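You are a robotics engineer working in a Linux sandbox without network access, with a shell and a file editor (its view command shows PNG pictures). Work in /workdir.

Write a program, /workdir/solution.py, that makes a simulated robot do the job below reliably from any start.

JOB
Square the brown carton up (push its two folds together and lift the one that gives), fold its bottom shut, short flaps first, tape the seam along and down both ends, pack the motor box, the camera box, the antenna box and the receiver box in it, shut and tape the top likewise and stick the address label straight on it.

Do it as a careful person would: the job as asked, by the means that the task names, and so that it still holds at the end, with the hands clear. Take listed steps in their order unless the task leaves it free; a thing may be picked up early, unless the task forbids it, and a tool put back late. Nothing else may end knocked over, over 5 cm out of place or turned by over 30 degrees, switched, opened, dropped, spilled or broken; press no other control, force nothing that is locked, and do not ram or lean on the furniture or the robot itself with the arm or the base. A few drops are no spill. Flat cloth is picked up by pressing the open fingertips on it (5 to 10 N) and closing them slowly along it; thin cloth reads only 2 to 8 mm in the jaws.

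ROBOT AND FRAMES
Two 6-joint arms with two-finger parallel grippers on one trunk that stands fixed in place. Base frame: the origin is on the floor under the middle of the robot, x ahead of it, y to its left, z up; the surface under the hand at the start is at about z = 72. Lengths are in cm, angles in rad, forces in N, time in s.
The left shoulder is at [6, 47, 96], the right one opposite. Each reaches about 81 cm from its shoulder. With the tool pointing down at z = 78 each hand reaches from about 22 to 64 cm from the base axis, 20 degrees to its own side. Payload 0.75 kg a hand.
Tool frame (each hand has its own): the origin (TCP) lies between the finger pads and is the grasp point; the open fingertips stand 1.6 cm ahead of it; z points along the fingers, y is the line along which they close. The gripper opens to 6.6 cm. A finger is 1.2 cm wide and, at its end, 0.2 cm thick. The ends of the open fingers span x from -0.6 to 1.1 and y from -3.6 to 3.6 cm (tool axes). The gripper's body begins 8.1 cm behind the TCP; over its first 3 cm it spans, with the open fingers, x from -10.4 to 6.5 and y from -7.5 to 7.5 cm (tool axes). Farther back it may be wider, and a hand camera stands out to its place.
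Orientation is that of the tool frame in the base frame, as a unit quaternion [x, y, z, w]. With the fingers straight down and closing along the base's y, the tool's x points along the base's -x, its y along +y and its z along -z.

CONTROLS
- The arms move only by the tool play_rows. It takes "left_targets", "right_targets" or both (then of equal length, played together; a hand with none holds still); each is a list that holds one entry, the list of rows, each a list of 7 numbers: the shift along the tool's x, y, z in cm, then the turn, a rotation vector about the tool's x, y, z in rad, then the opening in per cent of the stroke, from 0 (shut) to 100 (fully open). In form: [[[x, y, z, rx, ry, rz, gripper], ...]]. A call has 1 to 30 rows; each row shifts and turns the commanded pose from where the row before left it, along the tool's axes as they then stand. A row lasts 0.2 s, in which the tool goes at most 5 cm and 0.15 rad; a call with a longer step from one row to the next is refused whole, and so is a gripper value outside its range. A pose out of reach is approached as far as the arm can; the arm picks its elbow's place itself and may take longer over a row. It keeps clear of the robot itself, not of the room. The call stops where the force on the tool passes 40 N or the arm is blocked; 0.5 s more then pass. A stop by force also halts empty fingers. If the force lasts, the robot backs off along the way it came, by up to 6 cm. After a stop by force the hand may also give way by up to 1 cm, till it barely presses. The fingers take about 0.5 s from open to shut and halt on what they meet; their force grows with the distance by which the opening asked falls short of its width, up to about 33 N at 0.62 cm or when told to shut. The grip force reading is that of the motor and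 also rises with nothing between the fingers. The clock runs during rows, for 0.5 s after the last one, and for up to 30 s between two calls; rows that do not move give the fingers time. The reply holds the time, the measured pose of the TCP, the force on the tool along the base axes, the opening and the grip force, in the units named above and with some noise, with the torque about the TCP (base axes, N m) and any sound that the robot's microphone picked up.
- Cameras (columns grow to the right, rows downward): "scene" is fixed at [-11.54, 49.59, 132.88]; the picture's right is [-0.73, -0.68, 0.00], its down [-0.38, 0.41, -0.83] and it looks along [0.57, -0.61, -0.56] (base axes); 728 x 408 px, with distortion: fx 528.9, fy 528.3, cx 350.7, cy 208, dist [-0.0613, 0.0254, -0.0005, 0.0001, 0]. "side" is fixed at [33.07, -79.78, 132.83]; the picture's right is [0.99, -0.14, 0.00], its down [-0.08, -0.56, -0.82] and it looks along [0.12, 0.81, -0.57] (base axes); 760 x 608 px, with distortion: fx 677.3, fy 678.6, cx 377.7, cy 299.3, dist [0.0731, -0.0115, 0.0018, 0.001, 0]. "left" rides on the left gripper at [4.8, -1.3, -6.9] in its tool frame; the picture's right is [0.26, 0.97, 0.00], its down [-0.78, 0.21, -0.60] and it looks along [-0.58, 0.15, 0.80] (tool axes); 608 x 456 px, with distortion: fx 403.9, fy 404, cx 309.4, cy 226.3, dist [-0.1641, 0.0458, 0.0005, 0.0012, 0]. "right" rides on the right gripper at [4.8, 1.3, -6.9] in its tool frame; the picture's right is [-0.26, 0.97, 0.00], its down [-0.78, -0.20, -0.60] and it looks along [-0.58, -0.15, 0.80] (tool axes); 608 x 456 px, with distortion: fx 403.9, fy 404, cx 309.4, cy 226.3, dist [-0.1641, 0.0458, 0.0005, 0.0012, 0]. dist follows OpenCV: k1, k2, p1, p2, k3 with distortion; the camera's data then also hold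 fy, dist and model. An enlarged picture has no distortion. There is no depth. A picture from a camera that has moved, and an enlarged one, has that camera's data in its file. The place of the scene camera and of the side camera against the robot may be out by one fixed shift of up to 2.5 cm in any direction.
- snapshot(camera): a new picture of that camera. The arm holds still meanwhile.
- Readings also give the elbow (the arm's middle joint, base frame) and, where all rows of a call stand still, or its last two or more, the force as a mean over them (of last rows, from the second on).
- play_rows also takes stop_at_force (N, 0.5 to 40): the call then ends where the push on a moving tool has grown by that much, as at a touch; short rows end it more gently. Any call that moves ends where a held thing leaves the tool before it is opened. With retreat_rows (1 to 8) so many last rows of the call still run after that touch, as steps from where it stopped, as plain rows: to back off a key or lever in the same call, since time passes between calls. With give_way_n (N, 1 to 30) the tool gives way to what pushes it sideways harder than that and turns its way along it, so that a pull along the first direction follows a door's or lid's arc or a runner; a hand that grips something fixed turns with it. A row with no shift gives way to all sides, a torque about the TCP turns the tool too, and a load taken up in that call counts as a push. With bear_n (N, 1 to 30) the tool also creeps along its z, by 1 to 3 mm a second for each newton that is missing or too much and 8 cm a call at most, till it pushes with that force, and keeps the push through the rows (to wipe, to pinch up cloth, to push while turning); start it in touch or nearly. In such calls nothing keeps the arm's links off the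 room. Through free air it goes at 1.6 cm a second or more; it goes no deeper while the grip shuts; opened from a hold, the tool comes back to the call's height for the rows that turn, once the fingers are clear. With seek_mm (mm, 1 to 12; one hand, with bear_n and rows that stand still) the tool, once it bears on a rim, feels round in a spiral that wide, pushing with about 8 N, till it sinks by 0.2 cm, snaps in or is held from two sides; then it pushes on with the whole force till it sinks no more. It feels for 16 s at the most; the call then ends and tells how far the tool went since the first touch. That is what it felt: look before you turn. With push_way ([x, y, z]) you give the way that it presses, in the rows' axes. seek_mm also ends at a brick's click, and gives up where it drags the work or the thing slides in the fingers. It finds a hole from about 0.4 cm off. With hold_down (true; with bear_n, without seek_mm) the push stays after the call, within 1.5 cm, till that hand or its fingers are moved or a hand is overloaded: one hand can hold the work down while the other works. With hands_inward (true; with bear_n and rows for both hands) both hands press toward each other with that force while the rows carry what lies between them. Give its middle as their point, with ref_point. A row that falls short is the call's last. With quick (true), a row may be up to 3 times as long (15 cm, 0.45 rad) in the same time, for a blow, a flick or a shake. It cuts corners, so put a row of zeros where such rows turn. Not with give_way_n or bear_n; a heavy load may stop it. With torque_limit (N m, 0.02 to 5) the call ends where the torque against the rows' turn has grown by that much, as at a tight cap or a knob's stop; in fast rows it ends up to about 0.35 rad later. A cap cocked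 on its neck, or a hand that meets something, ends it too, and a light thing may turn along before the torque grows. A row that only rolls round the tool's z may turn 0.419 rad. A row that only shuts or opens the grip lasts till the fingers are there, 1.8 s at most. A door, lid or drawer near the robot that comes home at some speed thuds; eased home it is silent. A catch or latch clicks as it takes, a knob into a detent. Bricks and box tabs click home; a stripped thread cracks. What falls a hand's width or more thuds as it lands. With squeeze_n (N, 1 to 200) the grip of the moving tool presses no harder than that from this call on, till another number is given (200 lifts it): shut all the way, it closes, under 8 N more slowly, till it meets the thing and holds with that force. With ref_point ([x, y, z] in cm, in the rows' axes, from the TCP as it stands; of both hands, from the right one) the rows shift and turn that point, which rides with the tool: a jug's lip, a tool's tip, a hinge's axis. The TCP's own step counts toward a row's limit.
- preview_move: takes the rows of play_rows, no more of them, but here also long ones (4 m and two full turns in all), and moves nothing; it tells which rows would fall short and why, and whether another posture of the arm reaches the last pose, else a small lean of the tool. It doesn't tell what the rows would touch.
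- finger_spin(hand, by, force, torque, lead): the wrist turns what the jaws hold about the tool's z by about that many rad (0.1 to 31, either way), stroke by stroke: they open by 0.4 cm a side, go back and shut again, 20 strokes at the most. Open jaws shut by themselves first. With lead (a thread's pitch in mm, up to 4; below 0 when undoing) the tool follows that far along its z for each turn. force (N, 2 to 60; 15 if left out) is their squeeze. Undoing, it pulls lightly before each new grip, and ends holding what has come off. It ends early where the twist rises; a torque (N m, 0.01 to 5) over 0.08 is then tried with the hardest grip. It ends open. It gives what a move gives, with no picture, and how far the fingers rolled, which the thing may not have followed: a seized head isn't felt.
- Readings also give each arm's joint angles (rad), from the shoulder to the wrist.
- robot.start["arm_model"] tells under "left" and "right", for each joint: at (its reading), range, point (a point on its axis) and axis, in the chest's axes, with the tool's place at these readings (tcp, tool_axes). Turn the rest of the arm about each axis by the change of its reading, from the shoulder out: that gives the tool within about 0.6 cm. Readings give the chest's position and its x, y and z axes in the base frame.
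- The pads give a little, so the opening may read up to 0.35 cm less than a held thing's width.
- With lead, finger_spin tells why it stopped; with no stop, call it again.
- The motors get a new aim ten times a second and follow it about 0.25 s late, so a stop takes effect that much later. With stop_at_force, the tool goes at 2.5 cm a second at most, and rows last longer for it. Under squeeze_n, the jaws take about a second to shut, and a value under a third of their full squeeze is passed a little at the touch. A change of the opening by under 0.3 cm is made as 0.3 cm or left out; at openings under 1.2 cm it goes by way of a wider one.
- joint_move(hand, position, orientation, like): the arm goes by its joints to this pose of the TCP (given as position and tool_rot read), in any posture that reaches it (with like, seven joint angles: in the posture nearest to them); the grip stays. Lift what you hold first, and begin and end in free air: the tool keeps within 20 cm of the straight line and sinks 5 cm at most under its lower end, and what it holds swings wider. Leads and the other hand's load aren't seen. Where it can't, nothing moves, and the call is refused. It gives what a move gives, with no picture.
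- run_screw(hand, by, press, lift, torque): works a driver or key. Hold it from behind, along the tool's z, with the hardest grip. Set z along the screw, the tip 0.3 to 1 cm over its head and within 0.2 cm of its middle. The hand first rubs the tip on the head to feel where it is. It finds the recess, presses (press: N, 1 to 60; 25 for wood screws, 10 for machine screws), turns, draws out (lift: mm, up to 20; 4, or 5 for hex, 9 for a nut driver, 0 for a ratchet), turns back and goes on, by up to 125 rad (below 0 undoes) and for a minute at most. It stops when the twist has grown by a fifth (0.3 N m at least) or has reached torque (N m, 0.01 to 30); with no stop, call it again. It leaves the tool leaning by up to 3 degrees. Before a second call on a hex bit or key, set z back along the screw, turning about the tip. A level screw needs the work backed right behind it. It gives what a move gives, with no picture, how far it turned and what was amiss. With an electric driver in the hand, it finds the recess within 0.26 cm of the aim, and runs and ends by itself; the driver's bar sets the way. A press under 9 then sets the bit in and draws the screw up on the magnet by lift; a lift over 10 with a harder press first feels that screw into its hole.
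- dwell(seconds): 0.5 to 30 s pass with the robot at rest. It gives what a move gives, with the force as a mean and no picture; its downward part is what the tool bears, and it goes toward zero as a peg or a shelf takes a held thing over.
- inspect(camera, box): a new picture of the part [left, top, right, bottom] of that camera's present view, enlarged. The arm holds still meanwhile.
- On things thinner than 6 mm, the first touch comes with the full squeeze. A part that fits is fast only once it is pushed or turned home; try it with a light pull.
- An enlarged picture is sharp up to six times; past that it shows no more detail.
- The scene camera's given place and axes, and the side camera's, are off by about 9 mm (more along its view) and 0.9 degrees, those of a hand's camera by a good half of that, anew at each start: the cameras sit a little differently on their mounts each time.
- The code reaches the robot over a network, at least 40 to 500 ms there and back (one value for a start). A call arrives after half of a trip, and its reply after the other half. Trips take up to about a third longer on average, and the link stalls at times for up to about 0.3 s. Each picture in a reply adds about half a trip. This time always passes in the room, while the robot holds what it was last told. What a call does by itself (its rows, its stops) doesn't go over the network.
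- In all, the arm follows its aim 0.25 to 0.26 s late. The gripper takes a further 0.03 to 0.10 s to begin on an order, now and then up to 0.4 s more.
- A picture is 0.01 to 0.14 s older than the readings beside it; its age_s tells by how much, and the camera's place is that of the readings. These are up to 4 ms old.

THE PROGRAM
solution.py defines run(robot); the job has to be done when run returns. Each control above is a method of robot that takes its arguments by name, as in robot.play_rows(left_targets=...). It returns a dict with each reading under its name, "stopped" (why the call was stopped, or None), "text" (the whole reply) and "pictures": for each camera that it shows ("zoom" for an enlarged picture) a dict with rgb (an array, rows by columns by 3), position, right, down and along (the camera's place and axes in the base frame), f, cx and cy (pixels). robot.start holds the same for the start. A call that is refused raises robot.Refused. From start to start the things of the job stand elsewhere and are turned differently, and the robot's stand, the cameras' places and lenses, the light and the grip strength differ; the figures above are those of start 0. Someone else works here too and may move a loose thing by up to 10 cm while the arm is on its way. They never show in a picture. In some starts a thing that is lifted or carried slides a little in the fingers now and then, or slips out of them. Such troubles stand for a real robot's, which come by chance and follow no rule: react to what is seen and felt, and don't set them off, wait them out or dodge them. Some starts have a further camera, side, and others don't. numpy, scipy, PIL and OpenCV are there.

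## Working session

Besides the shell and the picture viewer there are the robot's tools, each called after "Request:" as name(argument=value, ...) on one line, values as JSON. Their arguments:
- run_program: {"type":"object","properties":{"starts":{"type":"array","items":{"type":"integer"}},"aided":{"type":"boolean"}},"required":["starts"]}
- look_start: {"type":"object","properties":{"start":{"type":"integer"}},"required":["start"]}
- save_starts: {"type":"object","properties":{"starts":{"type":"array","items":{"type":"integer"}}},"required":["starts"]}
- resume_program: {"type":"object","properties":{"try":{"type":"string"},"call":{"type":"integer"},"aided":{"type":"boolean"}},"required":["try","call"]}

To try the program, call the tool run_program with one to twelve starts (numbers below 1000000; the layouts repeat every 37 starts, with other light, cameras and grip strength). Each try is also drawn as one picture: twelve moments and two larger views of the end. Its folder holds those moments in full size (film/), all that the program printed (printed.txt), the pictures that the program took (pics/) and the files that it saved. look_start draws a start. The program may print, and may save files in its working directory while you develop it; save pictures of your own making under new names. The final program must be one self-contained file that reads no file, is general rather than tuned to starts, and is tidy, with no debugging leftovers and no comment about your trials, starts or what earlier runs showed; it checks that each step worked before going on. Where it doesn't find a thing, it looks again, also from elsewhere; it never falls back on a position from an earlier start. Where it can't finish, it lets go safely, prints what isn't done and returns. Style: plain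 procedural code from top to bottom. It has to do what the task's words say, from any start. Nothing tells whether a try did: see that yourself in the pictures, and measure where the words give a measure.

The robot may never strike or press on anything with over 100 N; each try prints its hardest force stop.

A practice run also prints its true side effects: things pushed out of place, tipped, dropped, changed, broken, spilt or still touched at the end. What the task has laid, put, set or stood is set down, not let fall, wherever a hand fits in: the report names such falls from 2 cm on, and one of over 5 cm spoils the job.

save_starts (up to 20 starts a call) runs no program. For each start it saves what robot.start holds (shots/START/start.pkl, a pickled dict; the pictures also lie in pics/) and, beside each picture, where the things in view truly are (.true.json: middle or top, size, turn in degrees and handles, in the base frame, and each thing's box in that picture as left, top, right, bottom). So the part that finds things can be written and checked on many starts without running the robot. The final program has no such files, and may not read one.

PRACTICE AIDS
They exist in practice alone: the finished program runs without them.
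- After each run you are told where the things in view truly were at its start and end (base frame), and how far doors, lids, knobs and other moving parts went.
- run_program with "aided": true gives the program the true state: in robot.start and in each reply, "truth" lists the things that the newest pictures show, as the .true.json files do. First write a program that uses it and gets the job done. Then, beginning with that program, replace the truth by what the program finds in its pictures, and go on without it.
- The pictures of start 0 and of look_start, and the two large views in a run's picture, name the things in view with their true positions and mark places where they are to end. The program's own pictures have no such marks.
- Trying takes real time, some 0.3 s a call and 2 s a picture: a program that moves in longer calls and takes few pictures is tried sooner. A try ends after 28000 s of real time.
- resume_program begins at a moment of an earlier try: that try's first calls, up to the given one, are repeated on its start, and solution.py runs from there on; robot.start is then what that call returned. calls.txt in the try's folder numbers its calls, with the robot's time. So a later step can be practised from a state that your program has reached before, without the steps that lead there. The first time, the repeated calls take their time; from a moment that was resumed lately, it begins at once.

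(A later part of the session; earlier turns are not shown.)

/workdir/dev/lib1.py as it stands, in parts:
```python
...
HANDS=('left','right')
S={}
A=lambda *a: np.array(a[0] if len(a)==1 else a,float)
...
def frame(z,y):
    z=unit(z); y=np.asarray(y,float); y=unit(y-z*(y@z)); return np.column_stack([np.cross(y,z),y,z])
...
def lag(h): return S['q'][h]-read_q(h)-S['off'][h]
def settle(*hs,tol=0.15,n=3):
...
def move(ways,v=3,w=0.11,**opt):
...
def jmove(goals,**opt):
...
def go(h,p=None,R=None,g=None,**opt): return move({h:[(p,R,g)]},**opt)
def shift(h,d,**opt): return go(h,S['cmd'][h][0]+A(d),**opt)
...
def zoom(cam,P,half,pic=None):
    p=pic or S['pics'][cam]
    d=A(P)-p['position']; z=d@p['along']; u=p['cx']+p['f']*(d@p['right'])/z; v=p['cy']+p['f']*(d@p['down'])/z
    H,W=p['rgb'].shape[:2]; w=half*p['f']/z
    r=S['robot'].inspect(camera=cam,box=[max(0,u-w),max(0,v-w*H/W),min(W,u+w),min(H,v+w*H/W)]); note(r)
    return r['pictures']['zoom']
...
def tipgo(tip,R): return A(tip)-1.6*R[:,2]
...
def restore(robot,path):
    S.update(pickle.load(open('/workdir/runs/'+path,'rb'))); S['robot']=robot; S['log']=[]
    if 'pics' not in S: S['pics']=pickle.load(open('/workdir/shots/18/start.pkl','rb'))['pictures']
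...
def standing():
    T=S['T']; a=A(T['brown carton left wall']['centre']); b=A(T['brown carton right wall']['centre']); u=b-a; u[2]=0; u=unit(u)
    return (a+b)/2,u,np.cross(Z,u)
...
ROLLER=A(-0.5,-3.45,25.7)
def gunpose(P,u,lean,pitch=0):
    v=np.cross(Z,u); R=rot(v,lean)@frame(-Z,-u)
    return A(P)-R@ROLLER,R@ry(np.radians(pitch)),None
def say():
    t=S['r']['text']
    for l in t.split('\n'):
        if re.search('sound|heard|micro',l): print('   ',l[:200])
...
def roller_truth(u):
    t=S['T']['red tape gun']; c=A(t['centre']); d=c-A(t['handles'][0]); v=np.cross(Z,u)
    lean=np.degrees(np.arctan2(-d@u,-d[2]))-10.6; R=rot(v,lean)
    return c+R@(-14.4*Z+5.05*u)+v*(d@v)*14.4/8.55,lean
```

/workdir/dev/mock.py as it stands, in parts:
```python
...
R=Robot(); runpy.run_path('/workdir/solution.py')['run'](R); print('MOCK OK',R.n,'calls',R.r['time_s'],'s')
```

View /workdir/v/a.jpg

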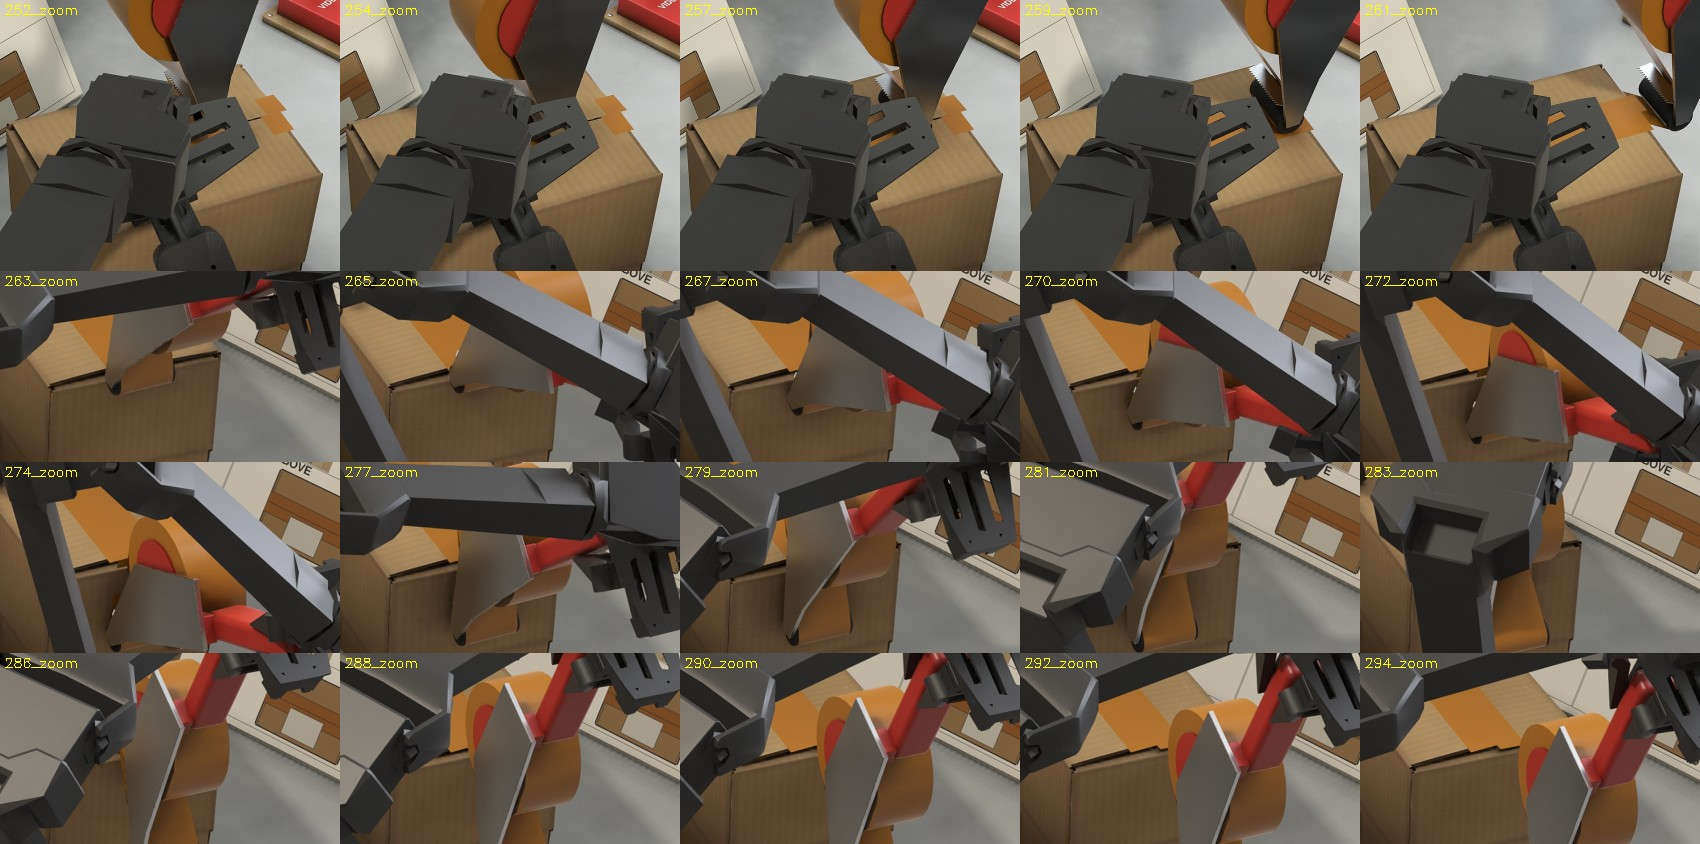

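```bash
cd /workdir; grep dwell runs/037_start18/calls.txt | tail -2; cat > dev/e27.py <<'EOF'
def main(robot):
    restore(robot,'037_start18/ck_tab.pkl'); S['at']={'right':ROLLER}
    M,u,v=standing(); top=M+5.5*Z; F0={h:np.zeros(3) for h in HANDS}
    def G(a,z,lean): return gunpose(top+a*u+z*Z,u,lean)
    def see(tag,cam='scene'):
        say(); zoom(cam,top+(11 if cam=='scene' else 0)*u,14); P,l=roller_truth(u); d=P-top; print(tag,'roller u %.2f v %.2f z %.2f lean %.0f'%(d@u,d@v,d[2],l),S['T']['brown carton']['centre'],A(S['r']['right_contact_force']).round(),S['r']['right_width'])
    go('left',None,F={'left':-16*Z})
    for lean,f in ((70,12),(85,5),(85,12),(100,8)):
        move({'right':[G(12.5,-1,lean)]},v=1,w=0.06,F={'right':-3*u}); say()
        move({'right':[G(12.5,-0.7,lean)]*2},v=1,w=0.06,F={'right':-f*u+2*Z}); see('top %d %d'%(lean,f))
        move({'right':[G(12.5,-5,lean)]},v=0.5); see('z')
EOF
dev/b dev/lib1.py dev/e27.py; GUN=1 python3 dev/mock.py 18 037_start18/ck_tab.pkl 2>&1| grep -i -E "mock|error|unreach"
```

```text
225 335.8 s dwell
244 359.3 s dwell
01:15:29
MOCK: call 7 arms/table/platform [17.4 11.8  0.8]
MOCK: call 10 arms/table/platform [15.9 11.8  0.9]
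MOCK: call 11 arms/table/platform [17.3  6.4  0. ]
MOCK: call 12 arms/table/platform [16.6  7.4  0. ]
MOCK: call 13 arms/table/platform [17.4  2.3  0. ]
MOCK OK 13 calls 356.2 s
```

```bash
cd /workdir; sed -i 's/((70,12),(85,5),(85,12),(100,8))/((66,12),(80,5),(80,14))/; s/G(12.5,-5,lean)/G(12.5,-3.5,lean)/' dev/e27.py; dev/b dev/lib1.py dev/e27.py; GUN=1 python3 dev/mock.py 18 037_start18/ck_tab.pkl 2>&1| grep -i -E "mock|error|unreach"
```

```text
01:15:38
MOCK OK 10 calls 349.4 s
```

Request:
resume_program(try="037_start18", call=225, aided=true)

```text
start 18: the program ran to its end; ended at 355 s after 16 calls; force stops 0; side effects: ct carton front bottom is still touched; ct gun is still touched; picture: runs/038_start18/film.png
truly, at the start (base frame, cm): brown carton middle [41.5, -1.5, 72.2], turned -90.0 degrees; motor box middle [36.5, 33.3, 74.0], turned 87.0 degrees; brown carton inside top [37.0, -1.5, 79.8], turned -90.0 degrees; camera box middle [29.5, 20.0, 73.8], turned -96.0 degrees; antenna box middle [44.6, 27.9, 73.4], turned 112.0 degrees; receiver box middle [38.5, 18.8, 73.2], turned -4.0 degrees; address label middle [51.8, 27.0, 79.5], turned -90.0 degrees; brown carton left bottom flap middle [33.0, 2.0, 72.8], turned to 0.0 degrees (shut 90.0, open 0.0); label feeder middle [55.6, 27.0, 75.7], turned -90.0 degrees; brown carton front bottom flap middle [32.6, -1.5, 72.2], turned to 0.0 degrees (shut 90.0, open 0.0); brown carton left wall middle [41.5, 2.0, 72.8], turned to 2.0 degrees (shut 90.0, open 0.0); brown carton back bottom flap middle [32.6, -16.5, 73.1], turned to 0.0 degrees (shut 90.0, open 0.0); brown carton back wall middle [41.5, -16.5, 73.1], turned to 178.0 degrees (shut 90.0, open 0.0); brown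 carton left top flap middle [50.0, 2.0, 72.8], turned to 0.0 degrees (shut 90.0, open 0.0); brown carton front top flap middle [50.4, -1.5, 72.2], turned to 0.0 degrees (shut 90.0, open 0.0); brown carton back top flap middle [50.4, -16.5, 73.1], turned to 0.0 degrees (shut 90.0, open 0.0)
truly, at the end (base frame, cm): brown carton middle [33.4, -10.0, 84.6], turned -114.0 degrees; motor box middle [36.5, 33.3, 74.0], turned 87.0 degrees; brown carton inside top [40.5, -13.1, 89.1], turned -114.0 degrees; camera box middle [29.5, 20.0, 73.8], turned -96.0 degrees; antenna box middle [44.6, 27.9, 73.4], turned 112.0 degrees; receiver box middle [38.5, 18.8, 73.2], turned -4.0 degrees; address label middle [51.8, 27.0, 79.5], turned -90.0 degrees; brown carton front bottom flap middle [36.9, -11.6, 89.9], turned to 87.3 degrees (shut 90.0, open 0.0); brown carton left bottom flap middle [43.2, -6.5, 88.6], turned to 100.6 degrees (shut 90.0, open 0.0); brown carton back bottom flap middle [43.7, -15.3, 89.9], turned to 87.2 degrees (shut 90.0, open 0.0); brown carton left wall middle [44.9, -3.2, 84.6], turned to 87.5 degrees (shut 90.0, open 0.0); brown carton right bottom flap middle [37.5, -20.2, 88.8], turned to 97.1 degrees (shut 90.0, open 0.0); red tape gun middle [30.4, -36.5, 93.7], turned 66.0 degrees; brown carton front top flap middle [33.4, -10.0, 75.8], turned to 0.1 degrees (shut 90.0, open 0.0); brown carton back wall middle [47.2, -16.8, 84.6], turned to 92.5 degrees (shut 90.0, open 0.0); brown carton right wall middle [35.8, -23.6, 84.6], turned to 87.5 degrees (shut 90.0, open 0.0)
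truly, parts that move: brown carton left bottom flap turns from 90 (shut) to 0 (open) degrees: 0 at the start, 0 to 100.7 on the way, 100.6 at the end; brown carton front bottom flap turns from 90 (shut) to 0 (open) degrees: 0 at the start, 0 to 87.4 on the way, 87.3 at the end; brown carton left wall turns from 90 (shut) to 0 (open) degrees: 2 at the start, 2 to 87.5 on the way, 87.5 at the end; brown carton back bottom flap turns from 90 (shut) to 0 (open) degrees: 0 at the start, 0 to 87.5 on the way, 87.2 at the end; brown carton back wall turns from 90 (shut) to 0 (open) degrees: 178 at the start, 92.5 to 178 on the way, 92.5 at the end; brown carton left top flap turns from 90 (shut) to 0 (open) degrees: 0 at the start, 0 to 0 on the way, 0 at the end; brown carton front top flap turns from 90 (shut) to 0 (open) degrees: 0 at the start, 0 to 0.2 on the way, 0.1 at the end; brown carton back top flap turns from 90 (shut) to 0 (open) degrees: 0 at the start, 0 to 0 on the way, 0 at the end
top 66 12 roller u 11.30 v 0.43 z 1.55 lean 67 [33.4, -10.0, 84.6] [ -2.   1. -10.] 2.24
z roller u 9.82 v 1.00 z 1.27 lean 74 [33.4, -10.0, 84.6] [-0. -2.  5.] 2.18
top 80 5 roller u 13.25 v 0.90 z -2.37 lean 75 [33.4, -10.0, 84.6] [ -1.   1. -12.] 2.27
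z roller u 13.03 v 0.95 z -5.23 lean 76 [33.4, -10.0, 84.6] [ 2. -4.  1.] 2.27
top 80 14 roller u 12.87 v 1.32 z -1.63 lean 76 [33.4, -10.0, 84.6] [ 1. -1. -7.] 2.27
z roller u 12.34 v 0.51 z -4.69 lean 76 [33.4, -10.0, 84.6] [ 1. -4.  1.] 2.29
```

```bash
cd /workdir; cat >> dev/lib1.py <<'EOF'
def hear():
    rb=S['robot']
    if getattr(rb,'_wrapped',0): return
    class W:
        _wrapped=1
        def __getattr__(s,n):
            f=getattr(rb,n)
            if not callable(f): return f
            def g(**k):
                r=f(**k)
                for l in r.get('text','').split('\n'):
                    if l.startswith('heard'): print('   ',r['time_s'],l[:100])
                return r
            return g
    S['robot']=W()
def say(): pass
EOF
cat > dev/e27.py <<'EOF'
def main(robot):
    restore(robot,'037_start18/ck_tab.pkl'); S['at']={'right':ROLLER}; hear()
    M,u,v=standing(); top=M+5.5*Z; F0={h:np.zeros(3) for h in HANDS}
    def G(a,z,lean): return gunpose(top+a*u+z*Z,u,lean)
    def see(tag,cam='scene'):
        F=A(S['r']['right_contact_force']); zoom(cam,top+(11 if cam=='scene' else 0)*u,14); P,l=roller_truth(u); d=P-top; print(tag,'roller u %.2f v %.2f z %.2f lean %.0f'%(d@u,d@v,d[2],l),S['T']['brown carton']['centre'],'Fu %.0f'%(F@u),F.round(),S['r']['right_width'],(lag('right')*1000).round())
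    go('left',None,F={'left':-18*Z})
    move({'right':[G(13,-2.5,70)]},v=1,w=0.06,F={'right':0*u}); see('free')
    for a in (12,11,10,9):
        move({'right':[G(a,-2.5,70)]},v=0.5); see('in %g'%a)
    move({'right':[G(9,-5,70)]},v=0.5); see('z')
    move({'right':[G(9,-1.5,70)]},v=0.5); see('z')
EOF
dev/b dev/lib1.py dev/e27.py; GUN=1 python3 dev/mock.py 18 037_start18/ck_tab.pkl 2>&1| grep -i -E "mock|error|unreach"
```

```text
01:17:13
MOCK OK 8 calls 346.2 s
```

Request:
resume_program(try="037_start18", call=225, aided=true)

```text
start 18: the program ran to its end; ended at 352 s after 15 calls; force stops 0; side effects: ct carton front bottom is still touched; ct gun is still touched; picture: runs/039_start18/film.png
truly, at the start (base frame, cm): brown carton middle [41.5, -1.5, 72.2], turned -90.0 degrees; motor box middle [36.5, 33.3, 74.0], turned 87.0 degrees; brown carton inside top [37.0, -1.5, 79.8], turned -90.0 degrees; camera box middle [29.5, 20.0, 73.8], turned -96.0 degrees; antenna box middle [44.6, 27.9, 73.4], turned 112.0 degrees; receiver box middle [38.5, 18.8, 73.2], turned -4.0 degrees; address label middle [51.8, 27.0, 79.5], turned -90.0 degrees; brown carton left bottom flap middle [33.0, 2.0, 72.8], turned to 0.0 degrees (shut 90.0, open 0.0); label feeder middle [55.6, 27.0, 75.7], turned -90.0 degrees; brown carton front bottom flap middle [32.6, -1.5, 72.2], turned to 0.0 degrees (shut 90.0, open 0.0); brown carton left wall middle [41.5, 2.0, 72.8], turned to 2.0 degrees (shut 90.0, open 0.0); brown carton back bottom flap middle [32.6, -16.5, 73.1], turned to 0.0 degrees (shut 90.0, open 0.0); brown carton back wall middle [41.5, -16.5, 73.1], turned to 178.0 degrees (shut 90.0, open 0.0); brown carton left top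 flap middle [50.0, 2.0, 72.8], turned to 0.0 degrees (shut 90.0, open 0.0); brown carton front top flap middle [50.4, -1.5, 72.2], turned to 0.0 degrees (shut 90.0, open 0.0); brown carton back top flap middle [50.4, -16.5, 73.1], turned to 0.0 degrees (shut 90.0, open 0.0)
truly, at the end (base frame, cm): brown carton middle [33.9, -9.9, 84.6], turned -111.0 degrees; motor box middle [36.5, 33.3, 74.0], turned 87.0 degrees; camera box middle [29.5, 20.0, 73.8], turned -96.0 degrees; antenna box middle [44.6, 27.9, 73.4], turned 112.0 degrees; receiver box middle [38.5, 18.8, 73.2], turned -4.0 degrees; address label middle [51.8, 27.0, 79.5], turned -90.0 degrees; brown carton front bottom flap middle [37.4, -11.3, 89.9], turned to 87.3 degrees (shut 90.0, open 0.0); brown carton left bottom flap middle [43.4, -5.9, 88.6], turned to 100.6 degrees (shut 90.0, open 0.0); brown carton back bottom flap middle [44.4, -14.6, 89.9], turned to 87.2 degrees (shut 90.0, open 0.0); brown carton left wall middle [44.9, -2.5, 84.6], turned to 87.6 degrees (shut 90.0, open 0.0); brown carton right bottom flap middle [38.5, -19.9, 88.8], turned to 97.1 degrees (shut 90.0, open 0.0); red tape gun middle [32.0, -33.5, 96.5], turned 66.0 degrees; brown carton front top flap middle [33.9, -10.0, 75.8], turned to 1.0 degrees (shut 90.0, open 0.0); brown carton back wall middle [48.0, -16.0, 84.6], turned to 92.4 degrees (shut 90.0, open 0.0); brown carton right wall middle [37.0, -23.4, 84.6], turned to 87.6 degrees (shut 90.0, open 0.0); brown carton back top flap middle [47.7, -15.8, 75.8], turned to 5.2 degrees (shut 90.0, open 0.0)
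truly, parts that move: brown carton left bottom flap turns from 90 (shut) to 0 (open) degrees: 0 at the start, 0 to 100.7 on the way, 100.6 at the end; brown carton front bottom flap turns from 90 (shut) to 0 (open) degrees: 0 at the start, 0 to 87.3 on the way, 87.3 at the end; brown carton left wall turns from 90 (shut) to 0 (open) degrees: 2 at the start, 2 to 87.6 on the way, 87.6 at the end; brown carton back bottom flap turns from 90 (shut) to 0 (open) degrees: 0 at the start, 0 to 87.3 on the way, 87.2 at the end; brown carton back wall turns from 90 (shut) to 0 (open) degrees: 178 at the start, 92.4 to 178 on the way, 92.4 at the end; brown carton left top flap turns from 90 (shut) to 0 (open) degrees: 0 at the start, 0 to 0 on the way, 0 at the end; brown carton front top flap turns from 90 (shut) to 0 (open) degrees: 0 at the start, 0 to 1.1 on the way, 1 at the end; brown carton back top flap turns from 90 (shut) to 0 (open) degrees: 0 at the start, 0 to 5.2 on the way, 5.2 at the end
free roller u 14.27 v 0.02 z -4.17 lean 66 [33.4, -10.0, 84.6] Fu -6 [-3.  8. -6.] 2.24 [ 16. -32.  18.  10.  -9.  22.]
in 12 roller u 13.02 v -0.48 z -4.08 lean 66 [33.4, -10.0, 84.6] Fu 6 [ 2. -8. -4.] 2.24 [  9. -17.  12.   8. -11.  24.]
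in 11 roller u 12.44 v -0.29 z -4.71 lean 64 [33.4, -10.0, 84.6] Fu 6 [ 4. -8. -5.] 2.27 [ 13. -17.  13.  13. -14.  23.]
    344.1 heard: snap, rip
in 10 roller u 12.32 v 0.39 z -5.67 lean 62 [33.5, -10.0, 84.6] Fu 11 [  2. -13.  -4.] 2.33 [ 26. -12.  14.  18. -11.  18.]
in 9 roller u 11.81 v 0.82 z -6.19 lean 60 [33.8, -10.0, 84.6] Fu 13 [  0. -14.  -3.] 2.38 [ 35. -11.  18.  26. -10.  21.]
z roller u 11.79 v 0.76 z -9.01 lean 60 [33.9, -10.0, 84.6] Fu 10 [ -3. -10.   2.] 2.47 [ 25. -35.  20.  19.  -6.  18.]
z roller u 11.90 v 0.54 z -5.25 lean 60 [33.9, -9.9, 84.6] Fu 2 [ -1.  -2. -11.] 2.48 [ 20. -12.  22.  17. -10.  20.]
```

```bash
cd /workdir; cat > dev/e28.py <<'EOF'
def main(robot):
    restore(robot,'037_start18/ck_tab.pkl'); S['at']={'right':ROLLER}; hear()
    M,u,v=standing(); top=M+5.5*Z; F0={h:np.zeros(3) for h in HANDS}
    def G(a,z,lean): return gunpose(top+a*u+z*Z,u,lean)
    move({'right':[G(13,-2,75)]},v=1,w=0.06,F={'right':0*u})
    shift('left',4*Z,F={'left':0*Z}); R=frame(u-0.25*Z,v); R=R if R[2,0]>0 else frame(R[:,2],-v)
    tip=top-11.37*u-3*Z; shift('left',-12*u+3*Z); jmove({'left':(tipgo(tip-3*u,R),R,100)},learn=True); go('left',tipgo(tip-0.1*u,R),v=0.5,learn=True); settle('left')
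    lever=np.cross(tip-A(6,47,96),-u)[2]/100; l0=lag('left')[0]
    def see(tag,cam='scene'):
        F=A(S['r']['right_contact_force']); zoom(cam,top+11*u,14); M2,u2,v2=standing(); P,l=roller_truth(u); d=P-M2-5.5*Z; print(tag,'roller u %.2f v %.2f z %.2f lean %.0f'%(d@u2,d@v2,d[2],l),'carton %.2f'%((M2-M)@u),S['T']['brown carton']['yaw'],'gauge %.1f N'%((lag('left')[0]-l0)*66/lever),'Fu %.0f'%(F@u),S['r']['right_width'],S['r']['right_grasp_force'])
    see('free')
    for a in np.arange(12,5,-0.7):
        move({'right':[G(a,-1+0.1*(12-a),75)]},v=0.5); see('in %g'%a)
EOF
dev/b dev/lib1.py dev/e28.py; GUN=1 python3 dev/mock.py 18 037_start18/ck_tab.pkl 2>&1| grep -i -E "mock|error|unreach"
```

```text
01:18:37
MOCK OK 19 calls 364.8 s
```

```bash
cd /workdir; ls dev runs | head -120; cat dev/lib1.py
```

```text
dev:
b
ba.py
ba2.py
ba3.py
base.py
camfit.py
e1.py
e10.py
e11.py
e12.py
e13.py
e14.py
e15.py
e16.py
e17.py
e18.py
e19.py
e2.py
e20.py
e21.py
e22.py
e23.py
e24.py
e25.py
e26.py
e27.py
e28.py
e3.py
e4.py
e5.py
e6.py
e7.py
e8.py
e9.py
geo.py
kp.py
lib0.py
lib1.py
mock.py
mont.py
plot.py
views.py

runs:
003_start0
004_start0
005_start10
006_start18
007_start18
008_start18
009_start18
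010_start18
011_start18
012_start18
013_start18
014_start18
015_start18
016_start18
017_start18
018_start18
019_start18
020_start18
021_start18
022_start18
023_start18
024_start18
025_start18
026_start18
027_start18
028_start18
029_start18
030_start18
031_start18
032_start18
033_start18
034_start18
035_start18
036_start18
037_start18
038_start18
039_start18
import numpy as np, cv2, json, pickle, re
from scipy.spatial.transform import Rotation as Rot
np.set_printoptions(precision=2,suppress=True,linewidth=200)
HANDS=('left','right')
S={}
A=lambda *a: np.array(a[0] if len(a)==1 else a,float)
Z=A(0,0,1)
def unit(v):
    v=np.asarray(v,float); return v/np.linalg.norm(v)
def frame(z,y):
    z=unit(z); y=np.asarray(y,float); y=unit(y-z*(y@z)); return np.column_stack([np.cross(y,z),y,z])
def rot(axis,deg): return Rot.from_rotvec(unit(axis)*np.radians(deg)).as_matrix()
def rvec(R): return Rot.from_matrix(R).as_rotvec()
FRIC=A(0.001,0.0115,0.0095,0.004,0.0065,0.002)
KP=A(66,250,290,25,100,5)
def read_pose(h,r=None):
    r=r or S['r']; return A(r[h+'_position']),Rot.from_quat(r[h+'_tool_rot']).as_matrix()
def read_q(h,r=None):
    q=joints(h,r); p,R=read_pose(h,r); P,Q=fk(h,q); J=jac(h,q); J=J*A(1,1,1,20,20,20)[:,None]
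    e=np.r_[p-P,20*rvec(R@Q.T)]
    return q+np.linalg.solve(J.T@J+4*np.eye(6),J.T@e)
def pose(h,r=None): return fk(h,read_q(h,r)+S['off'][h])
def init(robot,off=None):
    S['robot']=robot; S['r']=robot.start; S['T']={}; S['pics']=robot.start['pictures']
    S['off']=off or {h:np.zeros(6) for h in HANDS}
    S['log']=[]; S['fric']={h:FRIC.copy() for h in HANDS}; S['bias']={h:np.zeros(6) for h in HANDS}; S['dir']={h:np.zeros(6) for h in HANDS}
    S['sent']={}; S['q']={}; S['cmd']={}
    for h in HANDS: anchor(h)
    S['g']={h:min(100,robot.start[h+'_width']/6.6*100) for h in HANDS}
    note(robot.start)
def anchor(h):
    S['sent'][h]=read_pose(h); S['q'][h]=read_q(h)+S['off'][h]; S['cmd'][h]=fk(h,S['q'][h]); S['dir'][h]=np.zeros(6)
def note(r):
    for t in r.get('truth') or []: S['T'][t['name']]=t
def interp(a,b,v=3,w=0.12,n=None):
    (p0,R0,g0),(p1,R1,g1)=a,b
    rv=rvec(R0.T@R1)
    n=n or int(max(np.linalg.norm(p1-p0)/v,np.linalg.norm(rv)/w))+1
    return [(p0+(p1-p0)*k/n,R0@Rot.from_rotvec(rv*k/n).as_matrix(),g1) for k in range(1,n+1)]
def steps(a,b,v,w): return len(interp(a,b,v,w))
class Unreachable(Exception): pass
def play(paths,learn=False,**opt):
    n=max(len(p) for p in paths.values()); Q={}
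    for h,path in paths.items():
        q=S['q'][h]; Q[h]=[]
        for p,R,g in path+[path[-1]]*(n-len(path)):
            q=ik(h,p,R,q)
            if margin(q)<0: raise Unreachable(f'{h} {p} {R[:,2]} {q}')
            Q[h].append((q,g))
    return play_q(Q,learn,**opt)
def play_q(Q,learn=False,F=None,Fs=None,**opt):
    n=max(len(x) for x in Q.values()); i=0; again=0; F0=dict(S.setdefault('F',{h:np.zeros(3) for h in HANDS})); F={**F0,**(F or {})}
    for h in HANDS:
        if h not in Q and not opt: Q={**Q,h:[(S['q'][h],S['g'][h])]*n}; S['dir'][h]=np.zeros(6)
    while i<n:
        kw={}; m=min(30,n-i)
        for h in Q:
            rows=[]
            for j,(q,g) in enumerate(Q[h][i:i+30]):
                S['dir'][h]=np.clip(S['dir'][h]+(q-S['q'][h])/0.002,-1,1); S['q'][h]=q
                S['F'][h]=A(Fs[i+j][h]) if Fs and h in Fs[i+j] else F0[h]+(A(F[h])-F0[h])*(i+j+1)/n
                p,R=fk(h,q-S['off'][h]+S['bias'][h]+S['fric'][h]*S['dir'][h]+jac_at(h,q,S.get('at',{}).get(h)).T@S['F'][h]/100/KP); p0,R0=S['sent'][h]
                d=R0.T@(p-p0); r=rvec(R0.T@R); k=min(1,4.9/max(np.linalg.norm(d),1e-6),0.148/max(np.linalg.norm(r),1e-6))
                rows.append([float(x) for x in list(k*d)+list(k*r)+[g]]); S['sent'][h]=(p0+R0@d*k,R0@Rot.from_rotvec(k*r).as_matrix())
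            S['cmd'][h]=fk(h,q); S['g'][h]=g; kw[h+'_targets']=[rows]
        r=S['r']=S['robot'].play_rows(**kw,**opt)
        S['log'].append(dict(r={k:v for k,v in r.items() if k not in('pictures','text')},sent=dict(S['sent']),q=dict(S['q']),dir=dict(S['dir'])))
        if r['stopped']:
            print('  stopped:',r['stopped'])
            for h in HANDS: anchor(h)
            if 'held thing' in r['stopped'] and again<4:
                again+=1; i+=int(re.search(r'row (\d+)',r['stopped'])[1])-1; continue
            S['F']={h:np.zeros(3) for h in HANDS}
            return r
        i+=m
    if learn:
        for h in Q:
            adapt(h,0.6)
    return r
def adapt(h,gain):
    d=S['dir'][h]; e=gain*lag(h)*(np.abs(d)>0.9)
    S['bias'][h]=np.clip(S['bias'][h]+0.65*e,-0.05,0.05); S['fric'][h]=np.clip(S['fric'][h]+0.35*e*d,0.4*FRIC,2*FRIC+0.006)
def lag(h): return S['q'][h]-read_q(h)-S['off'][h]
def settle(*hs,tol=0.15,n=3):
    for k in range(n):
        todo=[h for h in hs if np.linalg.norm(pose(h)[0]-S['cmd'][h][0])>tol or np.abs(lag(h)).max()>0.015]
        if not todo: return
        Q={}
        for h in todo:
            e=lag(h); d=S['dir'][h]
            adapt(h,0.8)
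            S['dir'][h]=np.where(np.abs(e)>0.0015,np.sign(e),0.0); Q[h]=[(S['q'][h],S['g'][h])]
        play_q(Q)
def move(ways,v=3,w=0.11,**opt):
    "ways: hand -> list of (p,R,g) waypoints (None keeps); equal lengths are synchronised"
    cur={h:(*S['cmd'][h],S['g'][h]) for h in ways}; paths={h:[] for h in ways}
    for k in range(max(len(x) for x in ways.values())):
        nxt={}
        for h in ways:
            t=ways[h][min(k,len(ways[h])-1)]
            nxt[h]=tuple(c if x is None else (A(x) if j==0 else x) for j,(c,x) in enumerate(zip(cur[h],t)))
        n=max(steps(cur[h],nxt[h],v,w) for h in ways)
        for h in ways: paths[h]+=interp(cur[h],nxt[h],n=n)
        cur=nxt
    return play(paths,**opt)
def jmove(goals,**opt):
    Q={}; tq={}
    for h,(p,R,g) in goals.items():
        tq[h]=ik(h,p,R)
        if margin(tq[h])<0: raise Unreachable(f'{h} {p} {R[:,2]} {tq[h]}')
    n=2
    while True:
        Q={h:[(S['q'][h]+(tq[h]-S['q'][h])*k/n,S['g'][h] if goals[h][2] is None else goals[h][2]) for k in range(n+1)] for h in goals}
        F=[[fk(h,q) for q,g in Q[h]] for h in goals]
        worst=max(max(np.linalg.norm(a[0]-b[0])/3.5,np.linalg.norm(rvec(a[1].T@b[1]))/0.11) for f in F for a,b in zip(f,f[1:]))
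        if worst<=1: return play_q({h:Q[h][1:] for h in Q},**opt)
        n=int(n*worst)+1
def go(h,p=None,R=None,g=None,**opt): return move({h:[(p,R,g)]},**opt)
def shift(h,d,**opt): return go(h,S['cmd'][h][0]+A(d),**opt)
def hold(h,g=None,n=3,**opt):
    return play({h:[(*S['cmd'][h],S['g'][h] if g is None else g)]*n},**opt)
def wrench(h):
    J=jac(h,S['q'][h]); J[:3]/=100
    return -np.linalg.lstsq(J[:3].T/KP[:,None]/(FRIC[:,None]+0.002),lag(h)/(FRIC+0.002),rcond=None)[0]
def show(tag,*hs):
    r=S['r']
    for h in hs or HANDS:
        p,R=pose(h); c,C=S['cmd'][h]
        print(f"{tag} t={r['time_s']} {h[0]} p={p.round(1)} p-c={p-c} lag={(lag(h)*1000).round().astype(int)} F={A(r[h+'_contact_force']).round()} Fe={wrench(h).round(1)} w={r[h+'_width']}")
def snap(cam):
    r=S['robot'].snapshot(camera=cam); note(r); return r['pictures'][cam]
def zoom(cam,P,half,pic=None):
    p=pic or S['pics'][cam]
    d=A(P)-p['position']; z=d@p['along']; u=p['cx']+p['f']*(d@p['right'])/z; v=p['cy']+p['f']*(d@p['down'])/z
    H,W=p['rgb'].shape[:2]; w=half*p['f']/z
    r=S['robot'].inspect(camera=cam,box=[max(0,u-w),max(0,v-w*H/W),min(W,u+w),min(H,v+w*H/W)]); note(r)
    return r['pictures']['zoom']
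def angles():
    T=S['T']; ab={'left':'L','right':'R','front':'F','back':'B','bottom':'b','top':'t','wall':'W','flap':''}
    c=T.get('brown carton',{})
    print('   carton',c.get('centre'),c.get('yaw'),c.get('tilt'),' '.join(''.join(ab[w] for w in n.split()[2:])+'=%g'%t['now'] for n,t in sorted(T.items()) if 'now' in t and n.startswith('brown')))
def tipgo(tip,R): return A(tip)-1.6*R[:,2]
def look(cam='side'):
    snap(cam); angles()
SIDE={'left':-1.0,'right':1.0}
QLO=A(-3.054,-1.815,0.035,-3.054,-1.833,-3.054); QHI=A(3.054,1.222,3.107,3.054,2.199,3.054)
M0=A([[0,0,1],[0,1,0],[-1,0,0]])
def rx(a): c,s=np.cos(a),np.sin(a); return A([[1,0,0],[0,c,-s],[0,s,c]])
def ry(a): c,s=np.cos(a),np.sin(a); return A([[c,0,s],[0,1,0],[-s,0,c]])
def rz(a): c,s=np.cos(a),np.sin(a); return A([[c,-s,0],[s,c,0],[0,0,1]])
L1,L2,L3,KINK=30.58,30.0,19.98,0.1962
def joints(h,r=None): return A((r or S['r'])[h+'_joint angles'])[[0,1,3,4,5,6]]
def chain(h,q):
    s=SIDE[h]; sh=A(6,-47*s,96); R1=rz(s*q[0])
    el=sh+R1@ry(q[1]+KINK)@A(0,0,L1); R3=R1@ry(q[1]+q[2]-np.pi/2)
    wr=el+L2*R3[:,0]; R4=R3@rx(s*q[3]); R6=R4@ry(q[4])@rx(s*q[5])
    return wr+L3*R6[:,0],R6@M0,[sh,sh,el,wr,wr,wr],[s*Z,R1[:,1],R1[:,1],s*R3[:,0],R4[:,1],s*R6[:,0]]
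def fk(h,q): return chain(h,q)[:2]
def jac(h,q):
    p,R,pts,ax=chain(h,q)
    return np.column_stack([np.r_[np.cross(a,p-o),a] for o,a in zip(pts,ax)])
def ik(h,p,R,near=None):
    s=SIDE[h]; w=A(p)-L3*R[:,2]-A(6,-47*s,96); d=np.linalg.norm(w)
    if d>L1+L2-0.05 or d<8: return None
    az=np.arctan2(w[1],w[0]); rad=np.hypot(w[0],w[1])
    a=np.arctan2(rad,w[2])-np.arccos((L1**2+d*d-L2**2)/(2*L1*d))
    b=np.arctan2(L1*np.cos(a)-w[2],rad-L1*np.sin(a))
    W=(rz(az)@ry(b)).T@R@M0.T
    q5=np.arccos(np.clip(W[0,0],-1,1)); q4=np.arctan2(W[1,0],-W[2,0]); q6=np.arctan2(W[0,1],W[0,2])
    wrap=lambda x:(x+np.pi)%(2*np.pi)-np.pi
    sols=[A(s*az,a-KINK,b-a+KINK+np.pi/2,s*wrap(q4+k),f*q5,s*wrap(q6+k)) for k,f in ((0,1),(np.pi,-1))]
    if near is None: return sols[0]
    for q in sols: q[[3,5]]=near[[3,5]]+wrap(q[[3,5]]-near[[3,5]])
    return min(sols,key=lambda q:np.abs(q-near).sum())
def margin(q): return -1 if q is None else float(np.minimum(q-QLO,QHI-q).min())
CAMP={'left':A(4.8,-1.3,-6.9),'right':A(4.8,1.3,-6.9)}
CAMA={'left':unit([-0.58,0.15,0.8]),'right':unit([-0.58,-0.15,0.8])}

OFF18={'left':np.radians([0.3,0,0.15,-0.88,-1.52,-1.3]),'right':np.radians([0,0.22,-0.56,-0.22,0.06,-1.08])}

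MOUNT18={'left':A(0.6,-0.58,-0.68,0.32,1.34,-1.86),'right':A(-0.55,-0.12,0.53,0.03,-0.3,0)}
OFF18={'left':np.radians([0.31,0.01,0.15,-0.88,-1.52,-2.71]),'right':np.radians([-0.01,0.22,-0.56,-0.22,0.06,-1.08])}
def camR(p): return np.column_stack([p['right'],p['down'],p['along']])
def true_pic(h,p,r=None,mount=None):
    m=(mount or MOUNT18)[h]; p0,R0=read_pose(h,r); p1,R1=pose(h,r); p=dict(p)
    p['position']=p1+R1@(R0.T@(p['position']-p0)+m[:3]); R=R1@R0.T@camR(p)@Rot.from_rotvec(np.radians(m[3:])).as_matrix()
    p['right'],p['down'],p['along']=R.T; return p
def proj(P,p):
    d=(A(P)-p['position'])@camR(p); x=d[...,:2]/np.maximum(d[...,2:],1e-3); k=p.get('dist')
    if k is not None:
        r2=np.minimum((x**2).sum(-1,keepdims=True),4); xy=x[...,:1]*x[...,1:]
        x=x*(1+k[0]*r2+k[1]*r2**2)+2*xy*[k[2],k[3]]+(r2+2*x**2)*[k[3],k[2]]
    return x*[p['f'],p.get('fy',p['f'])]+[p['cx'],p['cy']]
def ortho(p,o,ex,ey,w,h,s=20):
    i,j=np.meshgrid(np.arange(int(w*s))/s,np.arange(int(h*s))/s)
    q=proj(A(o)+i[...,None]*ex+j[...,None]*ey,p).astype('f4')
    return cv2.remap(p['rgb'],q[...,0],q[...,1],cv2.INTER_CUBIC)
def checkpoint(name):
    S['r']=S['robot'].dwell(seconds=0.5)
    pickle.dump({k:v for k,v in S.items() if k not in('robot','log')},open(f'ck_{name}.pkl','wb')); print('CHECKPOINT',name,S['r']['time_s'])
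def restore(robot,path):
    S.update(pickle.load(open('/workdir/runs/'+path,'rb'))); S['robot']=robot; S['log']=[]
    if 'pics' not in S: S['pics']=pickle.load(open('/workdir/shots/18/start.pkl','rb'))['pictures']
def run(robot):
    try: main(robot)
    finally: pickle.dump(S['log'],open('log.pkl','wb'))
def gun(tag=''):
    t=S['T']['red tape gun']; print('  gun',tag,t['centre'],t['yaw'],t['tilt'],t['handles'],t['foot_top_z'])
def aim(h,tgt,al,d,y=(0,1,0),g=100):
    C=frame(CAMA[h],[0,1,0]); R=frame(al,y)@C.T
    return A(tgt)-unit(al)*d-R@CAMP[h],R,g
def rest(*a,**k): return S['robot'].dwell(*a,**k)
def carton():
    c=S['T']['brown carton']; a=np.radians(c['yaw']); u=A(np.cos(a),np.sin(a),0); o=A(c['centre']); o[2]=72
    return o,u,np.cross(Z,u)
def wall(): return S['T']['brown carton left wall']['now']

def truth_box():
    T=S['T']; g=lambda n:A(T['brown carton'+n]['centre'])
    return g
def standing():
    T=S['T']; a=A(T['brown carton left wall']['centre']); b=A(T['brown carton right wall']['centre']); u=b-a; u[2]=0; u=unit(u)
    return (a+b)/2,u,np.cross(Z,u)
def both(lst,**k): return move({h:[x[h] for x in lst] for h in HANDS},**k)
def follow(pts,Fs=None,**k):
    "pts: list of {h:(p,R,g)}; Fs: list of {h:F}; one row each"
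    Q={h:[] for h in pts[0]}
    for h in Q:
        q=S['q'][h]
        for i,x in enumerate(pts):
            q=ik(h,x[h][0],x[h][1],q)
            if margin(q)<0: raise Unreachable(f'{h} {x[h][0]} {x[h][1][:,2]} {q}')
            Q[h].append((q,x[h][2]))
    return play_q(Q,Fs=Fs,**k)
ROLLER=A(-0.5,-3.45,25.7)
def gunpose(P,u,lean,pitch=0):
    v=np.cross(Z,u); R=rot(v,lean)@frame(-Z,-u)
    return A(P)-R@ROLLER,R@ry(np.radians(pitch)),None
def say():
    t=S['r']['text']
    for l in t.split('\n'):
        if re.search('sound|heard|micro',l): print('   ',l[:200])
def news():
    k=S.setdefault('known',set())
    for n,t in S['T'].items():
        if n not in k and 'tape' in n and n!='red tape gun': print('   NEW',t)
        k.add(n)

def jac_at(h,q,at=None):
    p,R,pts,ax=chain(h,q); p=p if at is None else p+R@at
    return np.column_stack([np.cross(a,p-o) for o,a in zip(pts,ax)])
def roller_truth(u):
    t=S['T']['red tape gun']; c=A(t['centre']); d=c-A(t['handles'][0]); v=np.cross(Z,u)
    lean=np.degrees(np.arctan2(-d@u,-d[2]))-10.6; R=rot(v,lean)
    return c+R@(-14.4*Z+5.05*u)+v*(d@v)*14.4/8.55,lean
def hear():
    rb=S['robot']
    if getattr(rb,'_wrapped',0): return
    class W:
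        _wrapped=1
        def __getattr__(s,n):
            f=getattr(rb,n)
            if not callable(f): return f
            def g(**k):
                r=f(**k)
                for l in r.get('text','').split('\n'):
                    if l.startswith('heard'): print('   ',r['time_s'],l[:100])
                return r
            return g
    S['robot']=W()
def say(): pass
```

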